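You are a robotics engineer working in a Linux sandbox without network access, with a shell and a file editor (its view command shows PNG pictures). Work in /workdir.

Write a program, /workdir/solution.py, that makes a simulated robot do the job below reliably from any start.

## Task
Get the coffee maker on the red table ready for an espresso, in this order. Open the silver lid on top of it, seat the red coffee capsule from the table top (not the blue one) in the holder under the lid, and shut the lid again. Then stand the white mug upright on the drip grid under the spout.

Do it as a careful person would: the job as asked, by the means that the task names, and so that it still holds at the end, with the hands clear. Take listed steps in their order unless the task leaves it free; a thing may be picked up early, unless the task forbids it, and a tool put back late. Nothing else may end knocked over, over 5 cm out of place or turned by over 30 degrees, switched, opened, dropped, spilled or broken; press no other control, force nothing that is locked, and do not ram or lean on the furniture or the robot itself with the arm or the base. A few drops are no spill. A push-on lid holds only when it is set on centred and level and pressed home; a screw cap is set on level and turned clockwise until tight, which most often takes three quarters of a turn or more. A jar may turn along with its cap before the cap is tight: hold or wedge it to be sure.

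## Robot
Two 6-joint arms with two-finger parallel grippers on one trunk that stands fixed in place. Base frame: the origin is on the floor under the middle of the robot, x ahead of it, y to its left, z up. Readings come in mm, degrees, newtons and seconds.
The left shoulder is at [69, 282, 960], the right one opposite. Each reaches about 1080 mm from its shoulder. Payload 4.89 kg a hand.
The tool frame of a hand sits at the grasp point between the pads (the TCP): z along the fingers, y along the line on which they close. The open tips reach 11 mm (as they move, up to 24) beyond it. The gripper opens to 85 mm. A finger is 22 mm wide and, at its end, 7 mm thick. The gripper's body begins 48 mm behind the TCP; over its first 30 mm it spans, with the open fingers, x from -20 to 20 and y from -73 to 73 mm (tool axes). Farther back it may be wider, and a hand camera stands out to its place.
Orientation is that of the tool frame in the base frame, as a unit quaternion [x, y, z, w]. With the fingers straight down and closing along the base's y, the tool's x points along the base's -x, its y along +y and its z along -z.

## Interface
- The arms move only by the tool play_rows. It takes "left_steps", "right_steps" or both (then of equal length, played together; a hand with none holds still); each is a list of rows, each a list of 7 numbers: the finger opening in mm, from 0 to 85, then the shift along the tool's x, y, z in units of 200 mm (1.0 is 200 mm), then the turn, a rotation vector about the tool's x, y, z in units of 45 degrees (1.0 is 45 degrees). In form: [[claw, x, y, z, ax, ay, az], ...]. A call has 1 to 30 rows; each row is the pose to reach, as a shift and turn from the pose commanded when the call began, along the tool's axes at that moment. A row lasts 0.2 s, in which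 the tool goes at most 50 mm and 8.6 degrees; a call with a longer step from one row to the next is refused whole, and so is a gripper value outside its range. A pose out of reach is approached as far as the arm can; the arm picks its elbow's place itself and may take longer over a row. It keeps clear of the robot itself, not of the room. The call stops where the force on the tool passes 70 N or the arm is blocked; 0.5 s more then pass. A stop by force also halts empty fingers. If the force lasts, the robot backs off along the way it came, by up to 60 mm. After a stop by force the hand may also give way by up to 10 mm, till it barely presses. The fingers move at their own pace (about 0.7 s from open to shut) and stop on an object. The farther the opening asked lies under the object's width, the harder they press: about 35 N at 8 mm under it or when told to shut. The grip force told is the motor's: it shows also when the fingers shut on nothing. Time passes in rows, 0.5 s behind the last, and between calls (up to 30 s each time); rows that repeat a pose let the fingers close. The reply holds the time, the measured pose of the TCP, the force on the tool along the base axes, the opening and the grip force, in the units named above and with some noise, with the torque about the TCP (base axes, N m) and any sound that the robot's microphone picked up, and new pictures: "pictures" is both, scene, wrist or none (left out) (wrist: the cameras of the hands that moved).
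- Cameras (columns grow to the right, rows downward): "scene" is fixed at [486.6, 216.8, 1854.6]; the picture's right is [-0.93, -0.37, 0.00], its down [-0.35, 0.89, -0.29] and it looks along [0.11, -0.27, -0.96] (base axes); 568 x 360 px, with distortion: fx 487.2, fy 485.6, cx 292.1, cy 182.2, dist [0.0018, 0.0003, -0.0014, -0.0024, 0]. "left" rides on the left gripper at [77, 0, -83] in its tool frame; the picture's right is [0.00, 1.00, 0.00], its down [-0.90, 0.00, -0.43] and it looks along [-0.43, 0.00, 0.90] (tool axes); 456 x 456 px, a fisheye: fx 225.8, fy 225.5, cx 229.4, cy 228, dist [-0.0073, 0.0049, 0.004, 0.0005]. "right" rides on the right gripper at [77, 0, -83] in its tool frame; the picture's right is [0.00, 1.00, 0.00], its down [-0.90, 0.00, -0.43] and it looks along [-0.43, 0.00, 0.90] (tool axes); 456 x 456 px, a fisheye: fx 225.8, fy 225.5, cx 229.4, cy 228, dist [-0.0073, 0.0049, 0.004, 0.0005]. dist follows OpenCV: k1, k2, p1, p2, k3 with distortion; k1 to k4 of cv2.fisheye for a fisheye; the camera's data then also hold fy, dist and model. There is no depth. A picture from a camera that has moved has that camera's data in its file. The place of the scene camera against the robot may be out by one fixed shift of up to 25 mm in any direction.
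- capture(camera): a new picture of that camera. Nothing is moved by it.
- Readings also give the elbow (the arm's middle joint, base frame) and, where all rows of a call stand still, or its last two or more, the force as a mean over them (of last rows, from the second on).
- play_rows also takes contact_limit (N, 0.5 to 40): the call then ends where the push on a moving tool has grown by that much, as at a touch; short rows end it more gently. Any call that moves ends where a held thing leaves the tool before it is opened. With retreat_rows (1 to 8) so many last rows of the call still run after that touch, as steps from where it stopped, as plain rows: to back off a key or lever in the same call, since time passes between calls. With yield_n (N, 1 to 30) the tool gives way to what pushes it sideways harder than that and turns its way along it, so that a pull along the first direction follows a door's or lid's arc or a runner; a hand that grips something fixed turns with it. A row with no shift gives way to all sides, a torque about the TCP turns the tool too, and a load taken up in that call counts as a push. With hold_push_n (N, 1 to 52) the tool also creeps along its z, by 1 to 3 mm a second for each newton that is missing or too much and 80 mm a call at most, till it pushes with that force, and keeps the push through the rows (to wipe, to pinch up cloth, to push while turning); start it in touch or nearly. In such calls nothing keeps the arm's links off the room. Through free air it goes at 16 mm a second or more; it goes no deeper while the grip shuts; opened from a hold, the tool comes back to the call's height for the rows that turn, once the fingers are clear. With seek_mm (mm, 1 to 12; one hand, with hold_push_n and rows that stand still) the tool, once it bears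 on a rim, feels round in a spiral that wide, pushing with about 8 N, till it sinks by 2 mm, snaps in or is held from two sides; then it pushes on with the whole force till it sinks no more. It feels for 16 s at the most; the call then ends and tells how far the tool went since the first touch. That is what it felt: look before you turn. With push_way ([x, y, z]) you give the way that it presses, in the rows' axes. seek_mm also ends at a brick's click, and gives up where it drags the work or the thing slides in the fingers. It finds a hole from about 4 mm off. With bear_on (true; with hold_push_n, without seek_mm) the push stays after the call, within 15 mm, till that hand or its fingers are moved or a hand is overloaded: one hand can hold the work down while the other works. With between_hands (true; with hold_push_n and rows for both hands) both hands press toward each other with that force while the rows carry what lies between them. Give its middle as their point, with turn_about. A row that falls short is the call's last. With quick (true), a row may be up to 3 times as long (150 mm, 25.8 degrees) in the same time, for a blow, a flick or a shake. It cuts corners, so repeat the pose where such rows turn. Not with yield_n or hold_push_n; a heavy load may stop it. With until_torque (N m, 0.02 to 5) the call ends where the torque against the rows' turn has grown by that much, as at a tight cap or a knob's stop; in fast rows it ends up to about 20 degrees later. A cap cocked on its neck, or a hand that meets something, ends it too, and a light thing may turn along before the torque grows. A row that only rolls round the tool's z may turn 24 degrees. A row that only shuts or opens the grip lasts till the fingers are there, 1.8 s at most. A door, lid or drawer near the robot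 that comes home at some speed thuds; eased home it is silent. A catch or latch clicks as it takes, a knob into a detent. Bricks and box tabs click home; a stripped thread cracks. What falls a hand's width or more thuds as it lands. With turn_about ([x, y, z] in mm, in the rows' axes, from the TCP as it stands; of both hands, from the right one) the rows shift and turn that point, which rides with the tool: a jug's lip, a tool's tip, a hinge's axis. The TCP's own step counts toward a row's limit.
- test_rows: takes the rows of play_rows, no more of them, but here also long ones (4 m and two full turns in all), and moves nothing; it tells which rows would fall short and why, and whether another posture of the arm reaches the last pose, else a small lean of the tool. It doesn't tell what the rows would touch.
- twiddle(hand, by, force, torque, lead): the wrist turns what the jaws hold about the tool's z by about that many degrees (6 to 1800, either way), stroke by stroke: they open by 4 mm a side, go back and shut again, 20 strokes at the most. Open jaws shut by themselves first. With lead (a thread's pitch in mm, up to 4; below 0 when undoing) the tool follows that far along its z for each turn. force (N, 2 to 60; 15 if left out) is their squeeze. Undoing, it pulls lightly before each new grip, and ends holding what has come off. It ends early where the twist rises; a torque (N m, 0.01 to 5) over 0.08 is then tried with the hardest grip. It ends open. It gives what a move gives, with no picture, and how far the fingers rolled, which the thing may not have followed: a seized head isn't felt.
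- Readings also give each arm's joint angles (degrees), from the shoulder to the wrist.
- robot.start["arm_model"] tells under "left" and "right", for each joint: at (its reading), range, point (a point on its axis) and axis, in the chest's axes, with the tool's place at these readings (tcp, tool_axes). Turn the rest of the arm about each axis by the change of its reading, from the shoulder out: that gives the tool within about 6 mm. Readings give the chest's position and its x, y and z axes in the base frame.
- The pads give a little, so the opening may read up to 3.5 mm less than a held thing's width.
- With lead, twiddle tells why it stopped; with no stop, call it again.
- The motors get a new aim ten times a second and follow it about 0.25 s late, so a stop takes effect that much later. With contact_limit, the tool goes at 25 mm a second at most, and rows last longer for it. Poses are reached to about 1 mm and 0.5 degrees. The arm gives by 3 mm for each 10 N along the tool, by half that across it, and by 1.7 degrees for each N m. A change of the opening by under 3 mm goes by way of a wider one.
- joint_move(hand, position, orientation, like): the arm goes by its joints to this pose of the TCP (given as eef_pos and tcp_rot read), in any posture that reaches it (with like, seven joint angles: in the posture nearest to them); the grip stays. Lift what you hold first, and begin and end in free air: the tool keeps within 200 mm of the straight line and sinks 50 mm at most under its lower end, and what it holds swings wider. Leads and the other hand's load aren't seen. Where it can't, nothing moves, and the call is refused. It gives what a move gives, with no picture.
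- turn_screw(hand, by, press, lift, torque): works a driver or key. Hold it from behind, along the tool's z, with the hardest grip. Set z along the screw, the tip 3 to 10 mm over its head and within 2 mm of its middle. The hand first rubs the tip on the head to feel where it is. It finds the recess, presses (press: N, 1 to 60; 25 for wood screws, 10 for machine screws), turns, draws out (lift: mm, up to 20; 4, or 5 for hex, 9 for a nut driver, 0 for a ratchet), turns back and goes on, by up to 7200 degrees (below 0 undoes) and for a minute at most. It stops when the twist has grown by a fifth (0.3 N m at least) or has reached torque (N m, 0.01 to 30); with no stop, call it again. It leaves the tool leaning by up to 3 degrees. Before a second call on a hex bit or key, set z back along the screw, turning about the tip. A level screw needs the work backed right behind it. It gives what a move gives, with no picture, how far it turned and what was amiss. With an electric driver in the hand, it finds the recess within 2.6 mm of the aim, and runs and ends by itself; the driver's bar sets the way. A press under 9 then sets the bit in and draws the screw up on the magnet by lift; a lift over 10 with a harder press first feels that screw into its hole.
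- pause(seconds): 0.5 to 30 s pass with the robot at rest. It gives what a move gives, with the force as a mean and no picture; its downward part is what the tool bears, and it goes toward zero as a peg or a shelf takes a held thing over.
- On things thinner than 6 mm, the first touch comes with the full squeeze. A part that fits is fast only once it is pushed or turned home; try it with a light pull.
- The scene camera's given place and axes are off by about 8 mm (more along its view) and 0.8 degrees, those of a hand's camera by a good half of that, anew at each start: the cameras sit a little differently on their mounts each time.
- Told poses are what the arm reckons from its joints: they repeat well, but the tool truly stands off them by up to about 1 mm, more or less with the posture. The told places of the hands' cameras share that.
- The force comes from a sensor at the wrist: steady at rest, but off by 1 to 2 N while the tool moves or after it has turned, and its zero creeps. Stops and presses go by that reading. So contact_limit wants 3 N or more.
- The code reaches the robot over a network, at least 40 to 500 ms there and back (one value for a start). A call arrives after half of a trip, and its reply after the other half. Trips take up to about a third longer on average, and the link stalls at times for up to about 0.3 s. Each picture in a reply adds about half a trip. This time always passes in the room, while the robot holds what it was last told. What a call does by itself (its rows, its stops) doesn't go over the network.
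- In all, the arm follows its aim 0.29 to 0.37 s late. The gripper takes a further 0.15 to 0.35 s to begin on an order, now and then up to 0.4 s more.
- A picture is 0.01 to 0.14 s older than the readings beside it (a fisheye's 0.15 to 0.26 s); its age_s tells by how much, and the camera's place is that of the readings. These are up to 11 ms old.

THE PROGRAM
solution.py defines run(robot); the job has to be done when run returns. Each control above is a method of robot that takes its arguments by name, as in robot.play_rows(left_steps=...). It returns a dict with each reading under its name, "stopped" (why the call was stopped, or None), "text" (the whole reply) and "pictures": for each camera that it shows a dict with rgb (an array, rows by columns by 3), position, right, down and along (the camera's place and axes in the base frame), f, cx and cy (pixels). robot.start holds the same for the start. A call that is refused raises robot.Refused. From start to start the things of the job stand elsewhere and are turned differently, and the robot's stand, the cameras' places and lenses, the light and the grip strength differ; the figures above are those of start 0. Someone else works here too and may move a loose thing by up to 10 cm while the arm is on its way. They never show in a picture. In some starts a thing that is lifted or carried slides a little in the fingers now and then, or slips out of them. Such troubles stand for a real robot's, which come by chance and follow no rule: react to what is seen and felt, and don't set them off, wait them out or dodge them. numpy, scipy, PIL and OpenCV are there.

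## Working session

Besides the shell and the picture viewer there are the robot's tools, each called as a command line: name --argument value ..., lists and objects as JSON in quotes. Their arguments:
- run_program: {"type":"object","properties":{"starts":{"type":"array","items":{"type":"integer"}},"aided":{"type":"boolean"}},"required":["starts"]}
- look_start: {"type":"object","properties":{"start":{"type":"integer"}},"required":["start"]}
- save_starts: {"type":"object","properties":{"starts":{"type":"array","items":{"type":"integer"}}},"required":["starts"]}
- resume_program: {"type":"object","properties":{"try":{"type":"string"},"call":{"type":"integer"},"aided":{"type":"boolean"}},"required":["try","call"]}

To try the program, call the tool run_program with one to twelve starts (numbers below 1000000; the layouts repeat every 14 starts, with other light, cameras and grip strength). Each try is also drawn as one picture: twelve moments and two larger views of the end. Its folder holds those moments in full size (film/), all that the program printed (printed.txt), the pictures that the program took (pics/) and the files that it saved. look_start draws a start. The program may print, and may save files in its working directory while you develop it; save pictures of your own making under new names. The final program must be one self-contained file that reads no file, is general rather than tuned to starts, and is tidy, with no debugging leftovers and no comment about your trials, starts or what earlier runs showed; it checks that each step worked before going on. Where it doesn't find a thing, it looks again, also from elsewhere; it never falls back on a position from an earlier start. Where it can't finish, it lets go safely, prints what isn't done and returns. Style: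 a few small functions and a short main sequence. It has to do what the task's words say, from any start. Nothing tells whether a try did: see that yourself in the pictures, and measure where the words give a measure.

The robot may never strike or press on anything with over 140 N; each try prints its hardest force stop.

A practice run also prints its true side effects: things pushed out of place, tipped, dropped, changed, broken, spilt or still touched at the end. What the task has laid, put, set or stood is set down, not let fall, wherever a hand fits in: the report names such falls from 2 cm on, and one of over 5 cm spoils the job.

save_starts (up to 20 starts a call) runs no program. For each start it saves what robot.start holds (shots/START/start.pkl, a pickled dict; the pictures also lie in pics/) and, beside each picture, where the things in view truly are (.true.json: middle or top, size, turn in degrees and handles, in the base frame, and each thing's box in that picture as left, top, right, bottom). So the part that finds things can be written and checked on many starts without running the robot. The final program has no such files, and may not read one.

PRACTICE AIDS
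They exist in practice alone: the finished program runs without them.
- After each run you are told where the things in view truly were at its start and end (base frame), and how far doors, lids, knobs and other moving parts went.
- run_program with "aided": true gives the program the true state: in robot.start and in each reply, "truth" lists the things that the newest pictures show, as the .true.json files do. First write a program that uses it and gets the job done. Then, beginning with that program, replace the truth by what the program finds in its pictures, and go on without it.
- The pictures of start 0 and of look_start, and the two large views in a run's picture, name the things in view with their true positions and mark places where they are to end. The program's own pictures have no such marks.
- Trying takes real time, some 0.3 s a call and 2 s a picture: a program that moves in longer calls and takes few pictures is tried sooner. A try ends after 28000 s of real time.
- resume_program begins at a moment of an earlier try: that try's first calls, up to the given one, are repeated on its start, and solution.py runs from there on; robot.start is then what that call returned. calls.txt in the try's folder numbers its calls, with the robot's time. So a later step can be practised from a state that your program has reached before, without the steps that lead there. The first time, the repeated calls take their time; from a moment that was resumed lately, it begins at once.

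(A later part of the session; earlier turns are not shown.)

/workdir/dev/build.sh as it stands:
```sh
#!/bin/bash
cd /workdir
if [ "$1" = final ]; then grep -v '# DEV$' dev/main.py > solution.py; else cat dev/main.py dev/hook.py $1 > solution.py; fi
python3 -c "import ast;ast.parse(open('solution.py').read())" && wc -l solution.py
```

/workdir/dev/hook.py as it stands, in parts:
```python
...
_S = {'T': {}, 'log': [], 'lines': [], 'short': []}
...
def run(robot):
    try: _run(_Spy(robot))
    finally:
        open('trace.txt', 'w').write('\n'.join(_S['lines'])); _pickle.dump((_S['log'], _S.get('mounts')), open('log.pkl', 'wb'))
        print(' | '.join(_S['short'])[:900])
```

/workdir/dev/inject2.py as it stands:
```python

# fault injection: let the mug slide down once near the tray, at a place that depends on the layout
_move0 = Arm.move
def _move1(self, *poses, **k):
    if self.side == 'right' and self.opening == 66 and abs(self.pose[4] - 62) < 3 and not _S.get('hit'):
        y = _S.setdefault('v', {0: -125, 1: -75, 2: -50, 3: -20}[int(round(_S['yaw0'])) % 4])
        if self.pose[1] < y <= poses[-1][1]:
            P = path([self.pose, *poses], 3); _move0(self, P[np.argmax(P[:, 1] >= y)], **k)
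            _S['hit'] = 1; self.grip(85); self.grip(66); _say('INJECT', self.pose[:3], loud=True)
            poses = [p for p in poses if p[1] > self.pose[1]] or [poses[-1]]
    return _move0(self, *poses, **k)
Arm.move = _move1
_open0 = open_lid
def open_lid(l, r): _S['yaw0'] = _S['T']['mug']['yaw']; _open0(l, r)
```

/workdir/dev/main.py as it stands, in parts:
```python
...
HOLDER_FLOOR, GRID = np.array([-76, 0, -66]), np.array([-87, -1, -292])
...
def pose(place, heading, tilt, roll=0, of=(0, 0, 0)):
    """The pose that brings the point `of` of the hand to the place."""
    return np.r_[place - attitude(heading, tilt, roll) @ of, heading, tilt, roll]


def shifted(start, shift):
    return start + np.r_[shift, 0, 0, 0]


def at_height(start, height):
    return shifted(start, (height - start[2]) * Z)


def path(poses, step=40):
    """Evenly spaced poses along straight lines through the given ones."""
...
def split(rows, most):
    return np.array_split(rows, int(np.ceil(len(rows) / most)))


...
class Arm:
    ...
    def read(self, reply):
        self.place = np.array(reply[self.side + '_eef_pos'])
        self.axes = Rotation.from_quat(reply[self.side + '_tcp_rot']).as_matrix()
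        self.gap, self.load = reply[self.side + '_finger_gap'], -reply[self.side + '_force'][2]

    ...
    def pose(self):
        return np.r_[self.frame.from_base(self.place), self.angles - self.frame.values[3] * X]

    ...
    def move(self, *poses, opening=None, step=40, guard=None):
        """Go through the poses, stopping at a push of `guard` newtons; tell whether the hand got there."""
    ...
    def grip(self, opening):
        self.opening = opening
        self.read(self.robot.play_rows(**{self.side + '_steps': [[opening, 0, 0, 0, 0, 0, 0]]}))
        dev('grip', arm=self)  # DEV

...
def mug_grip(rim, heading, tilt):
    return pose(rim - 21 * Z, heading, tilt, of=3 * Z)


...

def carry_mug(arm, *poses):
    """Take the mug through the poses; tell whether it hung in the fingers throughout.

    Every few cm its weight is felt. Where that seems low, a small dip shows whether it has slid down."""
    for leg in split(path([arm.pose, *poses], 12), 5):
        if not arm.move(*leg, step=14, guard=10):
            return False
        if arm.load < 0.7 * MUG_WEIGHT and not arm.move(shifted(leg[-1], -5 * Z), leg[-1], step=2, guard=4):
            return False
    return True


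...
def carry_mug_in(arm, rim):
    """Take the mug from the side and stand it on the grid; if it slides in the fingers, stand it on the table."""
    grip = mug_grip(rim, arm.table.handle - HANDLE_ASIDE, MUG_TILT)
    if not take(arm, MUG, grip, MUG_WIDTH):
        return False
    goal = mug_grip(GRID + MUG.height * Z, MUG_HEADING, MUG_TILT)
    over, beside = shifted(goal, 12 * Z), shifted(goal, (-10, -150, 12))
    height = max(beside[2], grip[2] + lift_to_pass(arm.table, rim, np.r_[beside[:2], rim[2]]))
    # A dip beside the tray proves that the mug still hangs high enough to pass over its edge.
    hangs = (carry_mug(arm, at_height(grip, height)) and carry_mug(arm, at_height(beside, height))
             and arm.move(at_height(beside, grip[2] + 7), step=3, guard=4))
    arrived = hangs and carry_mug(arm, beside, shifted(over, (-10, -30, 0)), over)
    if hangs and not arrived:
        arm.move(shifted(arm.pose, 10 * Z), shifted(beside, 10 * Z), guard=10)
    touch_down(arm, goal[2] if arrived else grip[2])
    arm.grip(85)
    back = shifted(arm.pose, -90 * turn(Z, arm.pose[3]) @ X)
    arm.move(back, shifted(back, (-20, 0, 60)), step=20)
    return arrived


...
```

View /workdir/runs/022_start215/film.png

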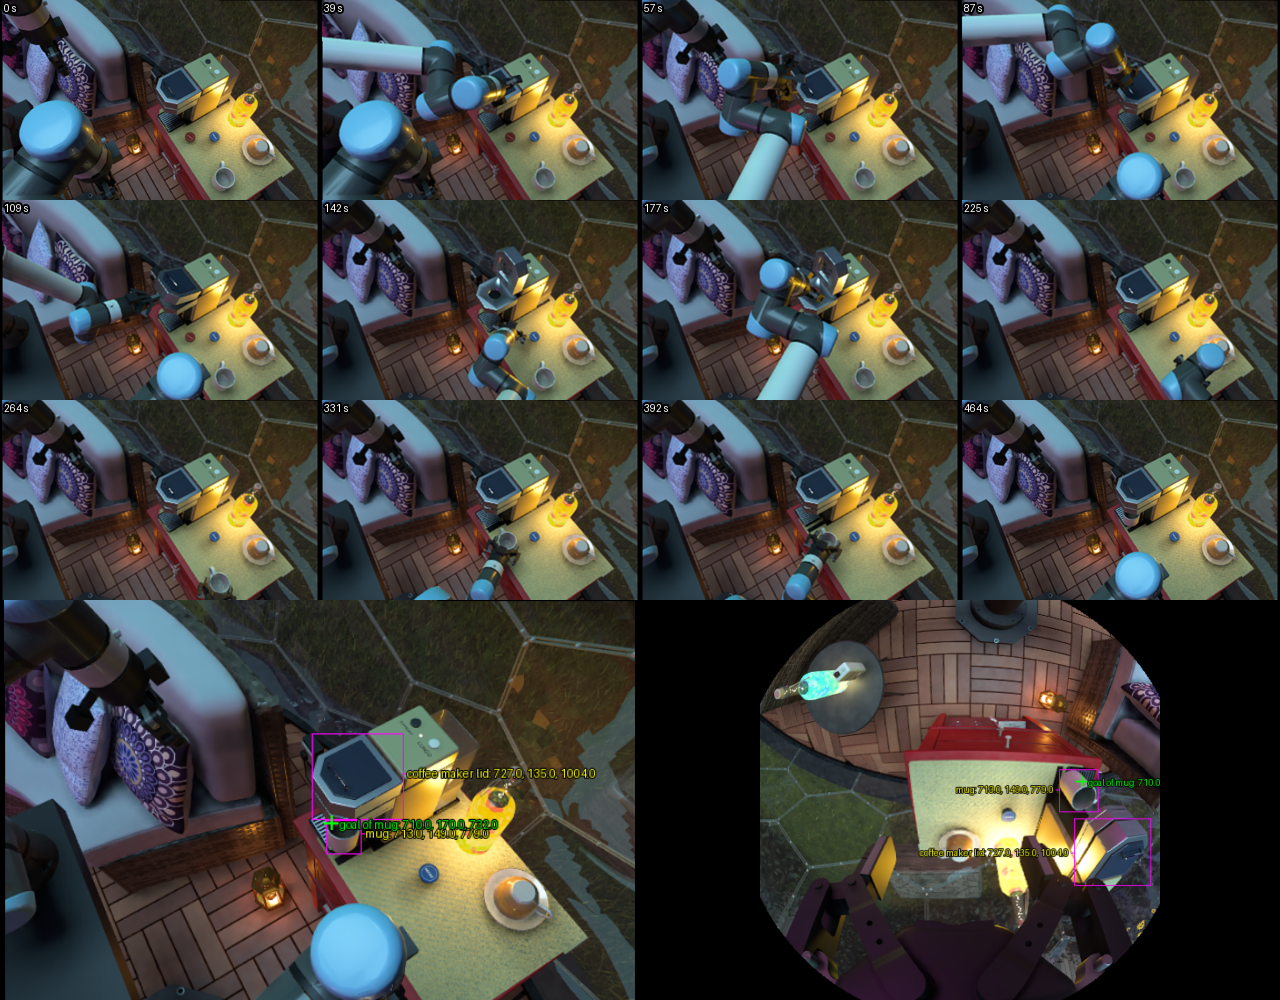

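```bash
cd /workdir/dev; python3 - <<'E'
s=open('main.py').read()
def rep(a,b):
    global s
    assert s.count(a)==1,(s.count(a),a)
    s=s.replace(a,b)
rep('''def carry_mug(arm, *poses):
    """Take the mug through the poses; tell whether it hung in the fingers throughout.

    Every few cm its weight is felt. Where that seems low, a small dip shows whether it has slid down."""
    for leg in split(path([arm.pose, *poses], 12), 5):
        if not arm.move(*leg, step=14, guard=10):
''','''def carry_mug(arm, *poses, stride=60, guard=10):
    """Take the mug through the poses; tell whether it hung in the fingers throughout.

    After each stride its weight is felt. Where that seems low, a small dip shows whether it has slid down."""
    for leg in split(path([arm.pose, *poses], 10), stride / 10):
        if not arm.move(*leg, step=14, guard=guard):
''')
rep('''    # A dip beside the tray proves that the mug still hangs high enough to pass over its edge.
    hangs = (carry_mug(arm, at_height(grip, height)) and carry_mug(arm, at_height(beside, height))
             and arm.move(at_height(beside, grip[2] + 7), step=3, guard=4))
    arrived = hangs and carry_mug(arm, beside, shifted(over, (-10, -30, 0)), over)
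    if hangs and not arrived:
''','''    # A dip beside the loose tray proves that the mug hangs high enough; short strides keep it from dragging the tray.
    hangs = (carry_mug(arm, at_height(grip, height)) and carry_mug(arm, at_height(beside, height))
             and arm.move(at_height(beside, grip[2] + 7), step=3, guard=4))
    if hangs and carry_mug(arm, beside, shifted(beside, 50 * Y)):
        carry_mug(arm, shifted(beside, 120 * Y), over, stride=20, guard=5)
    arrived = np.linalg.norm((arm.pose - over)[:2]) < 6
    if hangs and not arrived:
''')
open('main.py','w').write(s)
s=open('inject2.py').read()
s=s.replace("{0: -125, 1: -75, 2: -50, 3: -20}","{0: -97, 1: -77, 2: -56, 3: -16}")
open('inject2.py','w').write(s)
E
./build.sh dev/inject2.py
```

```text
896 solution.py
```

run_program --starts '[217,213,212,215,219,221]' --aided true

```text
start 217: the program ran to its end; ended at 485 s after 231 calls; force stops 0; side effects: none; picture: runs/023_start217/film.png
truly, at the start (base frame, mm): coffee maker lid middle [778.0, 185.0, 1003.0], turned to -0.0 degrees (shut 0.0, open 100.0); coffee capsule middle [752.0, -8.0, 734.0], turned 0.0 degrees; mug middle [805.0, -206.0, 769.0], turned -96.0 degrees; coffee maker cup stand top [758.0, 184.0, 732.0], turned -90.0 degrees
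truly, at the end (base frame, mm): coffee maker lid middle [777.0, 185.0, 1004.0], turned to 0.9 degrees (shut 0.0, open 100.0); mug middle [764.0, 200.0, 780.0], turned 69.0 degrees; coffee maker cup stand top [758.0, 191.0, 732.0], turned -90.0 degrees
truly, parts that move: coffee maker lid turns from 0 (shut) to 100 (open) degrees: -0 at the start, -0 to 97.2 on the way, 0.9 at the end; espresso button slides from 0 (shut) to 2 (open) mm: -0 at the start, -0 to -0 on the way, -0 at the end; lungo button slides from 0 (shut) to 2 (open) mm: -0 at the start, -0 to -0 on the way, -0 at the end; yellow bottle lamp button slides from 0 (shut) to 2 (open) mm: -0 at the start, -0 to -0 on the way, -0 at the end; upper red drawer slides from 0 (shut) to 240 (open) mm: 0 at the start, 0 to 0 on the way, 0 at the end; lower red drawer slides from 0 (shut) to 240 (open) mm: 0 at the start, 0 to 0 on the way, 0 at the end
cal [-2.  -0.8  3.9  0.2] | red [ -93. -192.] [-1.4 -0.5] | lid 0.7 True [-2.4 -1.2  4.   0.2] 0.9 | mug [ -38. -372.] [-0.8 -0.1] h -96 -96.0 | mug [ -90. -370.] [-1.8  1.4] h 72 71.0 | INJECT [ -99.   -97.5 -204.7] |   move right [ -98.9  -83.  -203.8   25.    62.     0. ] off [ 0.2 -1.   1. ] gap 78.7 F [-0.5, -0.7, 0.0] guard 5 stopped in row 4: T held [42.7 11.7 37.1] tilt 1 |   move right [ -99.4 -152.4 -194.6   25.    62.     0. ] off [ 0.  -0.3 -0. ] gap 66.3 F [0.1, -0.1, -1.2] guard 10 stopped in row 5: the held thing left the tool; the commanded pose is now the measured one |   move right [ -99.4 -152.1 -201.    25.    62.     0. ] off [ 0.   0.3 14.6] gap 66.3 F [0.4, -0.8, 2.2] guard 5 stopped in row 1: T | mug [-114. -127.] [-2.2 -0.7] h 108 105.0 | mug [ -86. -187.] [-2.   1.9] h 69 67.0 |   move right [ -99.1 -151.8 -202.3   25.    62.     0.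 ] off [ 0.1 -0.1 13.3] gap 78

start 213: the program ran to its end; ended at 471 s after 205 calls; force stops 0; side effects: none; picture: runs/023_start213/film.png
truly, at the start (base frame, mm): coffee maker lid middle [728.0, 135.0, 1003.0], turned to -0.0 degrees (shut 0.0, open 100.0); coffee capsule middle [750.0, -3.0, 734.0], turned -158.0 degrees; mug middle [807.0, -212.0, 769.0], turned -119.0 degrees; coffee maker cup stand top [708.0, 134.0, 732.0], turned -90.0 degrees
truly, at the end (base frame, mm): coffee maker lid middle [727.0, 135.0, 1004.0], turned to 0.9 degrees (shut 0.0, open 100.0); mug middle [715.0, 149.0, 780.0], turned 69.0 degrees
truly, parts that move: coffee maker lid turns from 0 (shut) to 100 (open) degrees: -0 at the start, -0 to 97.9 on the way, 0.9 at the end; espresso button slides from 0 (shut) to 2 (open) mm: -0 at the start, -0 to -0 on the way, -0 at the end; lungo button slides from 0 (shut) to 2 (open) mm: -0 at the start, -0 to -0 on the way, -0 at the end; yellow bottle lamp button slides from 0 (shut) to 2 (open) mm: -0 at the start, -0 to -0 on the way, -0 at the end; upper red drawer slides from 0 (shut) to 240 (open) mm: 0 at the start, 0 to 0 on the way, 0 at the end; lower red drawer slides from 0 (shut) to 240 (open) mm: 0 at the start, 0 to 0 on the way, 0 at the end
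cal [-0.1 -0.6  1.6  0.2] | red [ -45. -138.] [ 0.2 -0.6] | red [  13. -109.] [ 0.2 -0.4] | lid 0.8 True [-0.1 -0.7  1.7  0.2] 0.9 | mug [  20. -330.] [0.  0.5] h -120 -119.0 | mug [ -87. -331.] [-0.4 -0.4] h 72 71.0 | INJECT [ -99.5  -76.2 -204.2] | mug [-100. -150.] [-0.8  0.1] h 72 71.0

start 212: the program ran to its end; ended at 382 s after 178 calls; force stops 0; side effects: none; picture: runs/023_start212/film.png
truly, at the start (base frame, mm): coffee maker lid middle [778.0, 185.0, 1003.0], turned to -0.0 degrees (shut 0.0, open 100.0); coffee capsule middle [735.0, -10.0, 734.0], turned 95.0 degrees; mug middle [762.0, -219.0, 769.0], turned -14.0 degrees; coffee maker cup stand top [758.0, 184.0, 732.0], turned -90.0 degrees
truly, at the end (base frame, mm): coffee maker lid middle [778.0, 185.0, 1004.0], turned to 0.9 degrees (shut 0.0, open 100.0); mug middle [765.0, 200.0, 780.0], turned 68.0 degrees
truly, parts that move: coffee maker lid turns from 0 (shut) to 100 (open) degrees: -0 at the start, -0 to 97.8 on the way, 0.9 at the end; lungo button slides from 0 (shut) to 2 (open) mm: -0 at the start, -0 to -0 on the way, -0 at the end; espresso button slides from 0 (shut) to 2 (open) mm: -0 at the start, -0 to -0 on the way, -0 at the end; yellow bottle lamp button slides from 0 (shut) to 2 (open) mm: -0 at the start, -0 to -0 on the way, -0 at the end; upper red drawer slides from 0 (shut) to 240 (open) mm: 0 at the start, 0 to 0 on the way, 0 at the end; lower red drawer slides from 0 (shut) to 240 (open) mm: 0 at the start, 0 to 0 on the way, 0 at the end
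cal [ 0.4 -0.1 -0.6 -0.2] | red [-109. -195.] [0.5 0. ] | lid 0.7 True [ 0.5 -0.2 -0.6 -0.2] 0.9 | mug [ -99. -399.] [0.1 0.7] h -15 -14.0 | mug [ -86. -379.] [ 0.1 -0.3] h 72 71.0 | INJECT [ -99.2  -54.6 -203.8] |   move right [-100.   -42.3 -204.1   25.    62.     0. ] off [-0.6 -0.2  0.5] gap 79.2 F [1.8, -0.6, 1.8] guard 5 stopped in row 4: T held [31.3 13.6 24.7] tilt 1 | mug [-106. -153.] [0.5 0.7] h 72 70.0

start 215: the program ran to its end; ended at 405 s after 195 calls; force stops 0; side effects: none; picture: runs/023_start215/film.png
truly, at the start (base frame, mm): coffee maker lid middle [728.0, 135.0, 1003.0], turned to -0.0 degrees (shut 0.0, open 100.0); coffee capsule middle [733.0, 7.0, 734.0], turned 109.0 degrees; mug middle [747.0, -208.0, 769.0], turned 57.0 degrees; coffee maker cup stand top [708.0, 134.0, 732.0], turned -90.0 degrees
truly, at the end (base frame, mm): coffee maker lid middle [727.0, 135.0, 1004.0], turned to 0.9 degrees (shut 0.0, open 100.0); mug middle [714.0, 152.0, 780.0], turned 69.0 degrees; coffee maker cup stand top [708.0, 146.0, 732.0], turned -90.0 degrees
truly, parts that move: coffee maker lid turns from 0 (shut) to 100 (open) degrees: -0 at the start, -0 to 97.6 on the way, 0.9 at the end; lungo button slides from 0 (shut) to 2 (open) mm: -0 at the start, -0 to -0 on the way, -0 at the end; espresso button slides from 0 (shut) to 2 (open) mm: -0 at the start, -0 to -0 on the way, -0 at the end; yellow bottle lamp button slides from 0 (shut) to 2 (open) mm: -0 at the start, -0 to -0 on the way, -0 at the end; upper red drawer slides from 0 (shut) to 240 (open) mm: 0 at the start, 0 to 0 on the way, 0 at the end; lower red drawer slides from 0 (shut) to 240 (open) mm: 0 at the start, 0 to 0 on the way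, 0 at the end
cal [-0.4  0.1  0.3  0.4] | red [ -63. -128.] [-0.7 -0.5] | red [ -87. -192.] [-0.7  0.1] | lid 0.9 True [0.1 0.5 0.4 0.5] 0.9 | mug [ -62. -357.] [-0.9  1. ] h 57 57.0 | mug [ -86. -359.] [-0.3  0.6] h 72 70.0 | INJECT [ -99.9  -74.1 -203.9] |   move right [ -98.5 -152.  -214.1   25.    62.     0. ] off [0.7 0.6 1.5] gap 78.8 F [0.3, -0.5, -1.5] guard 5 stopped in row 3: T held [30.7 13.5 30.1] tilt 1 | mug [-101. -150.] [-1.3  0.4] h 75 73.0

start 219: the program ran to its end; ended at 361 s after 179 calls; force stops 0; side effects: none; picture: runs/023_start219/film.png
truly, at the start (base frame, mm): coffee maker lid middle [778.0, 185.0, 1003.0], turned to -0.0 degrees (shut 0.0, open 100.0); coffee capsule middle [735.0, 45.0, 734.0], turned 34.0 degrees; mug middle [770.0, -104.0, 769.0], turned 3.0 degrees; coffee maker cup stand top [758.0, 184.0, 732.0], turned -90.0 degrees
truly, at the end (base frame, mm): coffee maker lid middle [777.0, 185.0, 1004.0], turned to 0.9 degrees (shut 0.0, open 100.0); mug middle [762.0, 202.0, 780.0], turned 72.0 degrees; coffee maker cup stand top [758.0, 184.0, 732.0], turned -90.0 degrees
truly, parts that move: coffee maker lid turns from 0 (shut) to 100 (open) degrees: -0 at the start, -0 to 97.5 on the way, 0.9 at the end; lungo button slides from 0 (shut) to 2 (open) mm: -0 at the start, -0 to -0 on the way, -0 at the end; espresso button slides from 0 (shut) to 2 (open) mm: -0 at the start, -0 to -0 on the way, -0 at the end; yellow bottle lamp button slides from 0 (shut) to 2 (open) mm: -0 at the start, -0 to -0 on the way, -0 at the end; upper red drawer slides from 0 (shut) to 240 (open) mm: 0 at the start, 0 to 0 on the way, 0 at the end; lower red drawer slides from 0 (shut) to 240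 (open) mm: 0 at the start, 0 to 0 on the way, 0 at the end
cal [-0.2 -0.2 -1.  -0.5] | red [-108. -140.] [0.5 0.5] | lid 1.0 True [-1.  -0.3 -1.  -0.3] 0.9 | mug [ -91. -289.] [-0.5  1.3] h 3 3.0 | mug [ -86. -290.] [0.9 0. ] h 72 69.0 | INJECT [ -93.5  -14.5 -204.4] | mug [ -98. -150.] [0.1 0.8] h 66 67.0

start 221: the program ran to its end; ended at 413 s after 201 calls; force stops 0; side effects: none; picture: runs/023_start221/film.png
truly, at the start (base frame, mm): coffee maker lid middle [728.0, 135.0, 1003.0], turned to -0.0 degrees (shut 0.0, open 100.0); coffee capsule middle [746.0, -37.0, 734.0], turned 177.0 degrees; mug middle [772.0, -275.0, 770.0], turned -63.0 degrees; coffee maker cup stand top [708.0, 134.0, 732.0], turned -90.0 degrees
truly, at the end (base frame, mm): coffee maker lid middle [728.0, 135.0, 1004.0], turned to 0.9 degrees (shut 0.0, open 100.0); mug middle [715.0, 149.0, 780.0], turned 70.0 degrees
truly, parts that move: coffee maker lid turns from 0 (shut) to 100 (open) degrees: -0 at the start, -0 to 97.8 on the way, 0.9 at the end; lungo button slides from 0 (shut) to 2 (open) mm: -0 at the start, -0 to -0 on the way, -0 at the end; espresso button slides from 0 (shut) to 2 (open) mm: -0 at the start, -0 to -0 on the way, -0 at the end; yellow bottle lamp button slides from 0 (shut) to 2 (open) mm: -0 at the start, -0 to -0 on the way, -0 at the end; upper red drawer slides from 0 (shut) to 240 (open) mm: 0 at the start, 0 to 0 on the way, 0 at the end; lower red drawer slides from 0 (shut) to 240 (open) mm: 0 at the start, 0 to 0 on the way, 0 at the end
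cal [ 0.1 -1.1 -0.4 -0.2] | red [ -48. -172.] [ 0.5 -0.4] | red [ -42. -271.] [ 1.2 -0.8] | lid 1.1 True [ 0.  -1.5 -0.5 -0.3] 0.9 | mug [ -29. -394.] [ 0.5 -1. ] h -63 -63.0 | mug [ -86. -381.] [ 0.2 -0.5] h 72 70.0 | INJECT [ -99.6  -77.2 -204.3] |   move right [ -99.4 -152.3 -214.1   25.    62.     0. ] off [-0.3 -0.5  1.5] gap 79.2 F [0.2, -0.6, -1.8] guard 5 stopped in row 3: T held [28.8 14.1 29.9] tilt 1 | mug [-100. -152.] [ 0.2 -0.9] h 72 72.0
```

```bash
cd /workdir/dev; cp main.py main_v4.py; python3 - <<'E'
s=open('main.py').read()
def rep(a,b):
    global s
    assert s.count(a)==1,(s.count(a),a)
    s=s.replace(a,b)
rep('''    return pose(rim - 21 * Z, heading, tilt, of=3 * Z)
''','''    """The grip as far under the rim as the palm allows."""
    return pose(rim - (23 + tilt / 12) * Z, heading, tilt, of=5 * Z)
''')
open('main.py','w').write(s)
s=open('inject2.py').read()
s=s.replace("{0: -97, 1: -77, 2: -56, 3: -16}","{0: -97, 1: -92, 2: -120, 3: -95}")
open('inject2.py','w').write(s)
h=open('hook.py').read()
h=h.replace("        print(' | '.join(_S['short'])[:900])","""        T = _S['T']; tray = [t for n, t in T.items() if 'stand' in n]
        if tray and 'coffee maker lid' in T: _S['short'].insert(0, 'tray %s' % (np.array(tray[0]['top']) - T['coffee maker lid']['pivot'] - GRID)[:2])
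        import re as _re
        print(_re.sub(r' +', ' ', _re.sub(r'move |off \\[.*?\\]|F \\[.*?\\]|stopped in row|; the commanded pose is now the measured one', '', ' | '.join(_S['short'])))[:700])""")
open('hook.py','w').write(h)
E
./build.sh dev/inject2.py
```

```text
900 solution.py
```

run_program --starts '[217,213,212,216]' --aided true

```text
start 217: the program ran to its end; ended at 422 s after 194 calls; force stops 0; side effects: none; picture: runs/024_start217/film.png
truly, at the start (base frame, mm): coffee maker lid middle [778.0, 185.0, 1003.0], turned to -0.0 degrees (shut 0.0, open 100.0); coffee capsule middle [752.0, -8.0, 734.0], turned 0.0 degrees; mug middle [805.0, -206.0, 769.0], turned -96.0 degrees; coffee maker cup stand top [758.0, 184.0, 732.0], turned -90.0 degrees
truly, at the end (base frame, mm): coffee maker lid middle [777.0, 185.0, 1004.0], turned to 0.9 degrees (shut 0.0, open 100.0); mug middle [763.0, 199.0, 780.0], turned 73.0 degrees; coffee maker cup stand top [758.0, 188.0, 732.0], turned -90.0 degrees
truly, parts that move: coffee maker lid turns from 0 (shut) to 100 (open) degrees: -0 at the start, -0 to 96.4 on the way, 0.9 at the end; espresso button slides from 0 (shut) to 2 (open) mm: -0 at the start, -0 to -0 on the way, -0 at the end; lungo button slides from 0 (shut) to 2 (open) mm: -0 at the start, -0 to -0 on the way, -0 at the end; yellow bottle lamp button slides from 0 (shut) to 2 (open) mm: -0 at the start, -0 to -0 on the way, -0 at the end; upper red drawer slides from 0 (shut) to 240 (open) mm: 0 at the start, 0 to 0 on the way, 0 at the end; lower red drawer slides from 0 (shut) to 240 (open) mm: 0 at the start, 0 to 0 on the way, 0 at the end
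tray [0. 4.] | cal [-2.1 -0.8 4. 0.2] | red [ -93. -192.] [-1.4 -0.5] | red [ -45. -136.] [-0.9 -1.4] | lid 1.2 True [-2.2 -0.9 4. 0.3] 0.9 | mug [ -40. -370.] [-2. 1.7] h -96 -96.0 | mug [ -89. -368.] [-2.2 0.3] h 72 71.0 | INJECT [-101.1 -94.6 -210.3] | right [-101.7 -86.4 -210.2 25. 62. 0. ] gap 78.1 guard 5 4: T held [35.9 12.7 38.6] tilt 1 | right [-101. -152.7 -209.9 25. 62. 0. ] gap 78.1 guard 5 1: T held [36. 12.6 39.1] tilt 0 | mug [ -98. -149.] [-1.7 2.5] h 75 76.0

start 213: the program ran to its end; ended at 427 s after 184 calls; force stops 0; side effects: none; picture: runs/024_start213/film.png
truly, at the start (base frame, mm): coffee maker lid middle [728.0, 135.0, 1003.0], turned to -0.0 degrees (shut 0.0, open 100.0); coffee capsule middle [750.0, -3.0, 734.0], turned -158.0 degrees; mug middle [807.0, -212.0, 769.0], turned -119.0 degrees; coffee maker cup stand top [708.0, 134.0, 732.0], turned -90.0 degrees
truly, at the end (base frame, mm): coffee maker lid middle [727.0, 135.0, 1004.0], turned to 0.9 degrees (shut 0.0, open 100.0); mug middle [716.0, 149.0, 780.0], turned 70.0 degrees
truly, parts that move: coffee maker lid turns from 0 (shut) to 100 (open) degrees: -0 at the start, -0 to 97.7 on the way, 0.9 at the end; espresso button slides from 0 (shut) to 2 (open) mm: -0 at the start, -0 to -0 on the way, -0 at the end; lungo button slides from 0 (shut) to 2 (open) mm: -0 at the start, -0 to -0 on the way, -0 at the end; yellow bottle lamp button slides from 0 (shut) to 2 (open) mm: -0 at the start, -0 to -0 on the way, -0 at the end; upper red drawer slides from 0 (shut) to 240 (open) mm: 0 at the start, 0 to 0 on the way, 0 at the end; lower red drawer slides from 0 (shut) to 240 (open) mm: 0 at the start, 0 to 0 on the way, 0 at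 the end
tray [0. 3.] | cal [-0.2 -0.6 1.6 0.3] | red [ -45. -138.] [ 0.1 -0.3] | lid 0.9 True [ 0.1 -0.5 1.7 0.3] 0.9 | mug [ 19. -330.] [-0. 0.5] h -120 -119.0 | mug [ -87. -330.] [ 0.2 -0.3] h 75 72.0 | INJECT [-101.1 -90.5 -210.6] | right [-100.9 -86.4 -210.2 25. 62. 0. ] gap 79.7 guard 5 3: T held [33.7 10.9 37.9] tilt 1 | right [-101.2 -153.2 -210.1 25. 62. 0. ] gap 79.7 guard 5 1: T held [33.8 10.9 37.8] tilt 1 | mug [ -98. -152.] [-0.3 0. ] h 66 66.0

start 212: the program ran to its end; ended at 372 s after 174 calls; force stops 0; side effects: none; picture: runs/024_start212/film.png
truly, at the start (base frame, mm): coffee maker lid middle [778.0, 185.0, 1003.0], turned to -0.0 degrees (shut 0.0, open 100.0); coffee capsule middle [735.0, -10.0, 734.0], turned 95.0 degrees; mug middle [762.0, -219.0, 769.0], turned -14.0 degrees; coffee maker cup stand top [758.0, 184.0, 732.0], turned -90.0 degrees
truly, at the end (base frame, mm): coffee maker lid middle [777.0, 185.0, 1004.0], turned to 0.9 degrees (shut 0.0, open 100.0); mug middle [764.0, 201.0, 780.0], turned 71.0 degrees; coffee maker cup stand top [758.0, 184.0, 732.0], turned -90.0 degrees
truly, parts that move: coffee maker lid turns from 0 (shut) to 100 (open) degrees: -0 at the start, -0 to 97.9 on the way, 0.9 at the end; lungo button slides from 0 (shut) to 2 (open) mm: -0 at the start, -0 to -0 on the way, -0 at the end; espresso button slides from 0 (shut) to 2 (open) mm: -0 at the start, -0 to -0 on the way, -0 at the end; yellow bottle lamp button slides from 0 (shut) to 2 (open) mm: -0 at the start, -0 to -0 on the way, -0 at the end; upper red drawer slides from 0 (shut) to 240 (open) mm: 0 at the start, 0 to 0 on the way, 0 at the end; lower red drawer slides from 0 (shut) to 240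 (open) mm: 0 at the start, 0 to 0 on the way, 0 at the end
tray [0. 0.] | cal [ 0.3 -0. -0.5 -0.2] | red [-109. -195.] [ 0.3 -0.1] | lid 1.2 True [ 0.2 -0.1 -0.4 -0.2] 0.9 | mug [ -99. -399.] [-0.1 0.5] h -15 -14.0 | mug [ -86. -380.] [ 0.6 -0.3] h 72 71.0 | INJECT [-101.1 -118.4 -210.4] | right [-100.5 -152.8 -210.2 25. 62. 0. ] gap 79.2 guard 5 1: T held [32.2 12.3 34.2] tilt 1 | mug [ -98. -152.] [0.5 0.2] h 69 69.0

start 216: the program ran to its end; ended at 380 s after 203 calls; force stops 0; side effects: none; picture: runs/024_start216/film.png
truly, at the start (base frame, mm): coffee maker lid middle [828.0, 235.0, 1003.0], turned to -0.0 degrees (shut 0.0, open 100.0); coffee capsule middle [852.0, 61.0, 734.0], turned -1.0 degrees; mug middle [853.0, -92.0, 769.0], turned -129.0 degrees; coffee maker cup stand top [808.0, 234.0, 732.0], turned -90.0 degrees
truly, at the end (base frame, mm): coffee maker lid middle [827.0, 235.0, 1004.0], turned to 0.9 degrees (shut 0.0, open 100.0); mug middle [814.0, 251.0, 780.0], turned 69.0 degrees
truly, parts that move: coffee maker lid turns from 0 (shut) to 100 (open) degrees: -0 at the start, -0 to 97.5 on the way, 0.9 at the end; lungo button slides from 0 (shut) to 2 (open) mm: -0 at the start, -0 to -0 on the way, -0 at the end; espresso button slides from 0 (shut) to 2 (open) mm: -0 at the start, -0 to -0 on the way, -0 at the end; yellow bottle lamp button slides from 0 (shut) to 2 (open) mm: -0 at the start, -0 to -0 on the way, -0 at the end; upper red drawer slides from 0 (shut) to 240 (open) mm: 0 at the start, 0 to 0 on the way, 0 at the end; lower red drawer slides from 0 (shut) to 240 (open) mm: 0 at the start, 0 to 0 on the way, 0 at the end
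tray [0. 8.] | cal [-0.1 -0.9 -0.4 -0.4] | red [ -41. -174.] [ 0.3 -0.5] | red [ 8. -130.] [0.4 0.4] | lid 1.2 True [-0.6 -1.1 -0.4 -0.3] 1.0 | mug [ -28. -313.] [ 0.8 -0.7] h -132 -129.0 | mug [ -87. -311.] [ 0.1 -0.5] h 75 73.0 | INJECT [-101. -94.6 -210.7] | right [-100.9 -151.6 -210.2 25. 62. 0. ] gap 78.8 guard 5 1: T held [32.9 12.8 34.8] tilt 1 | mug [ -98. -151.] [ 0.3 -0.4] h 72 71.0
```

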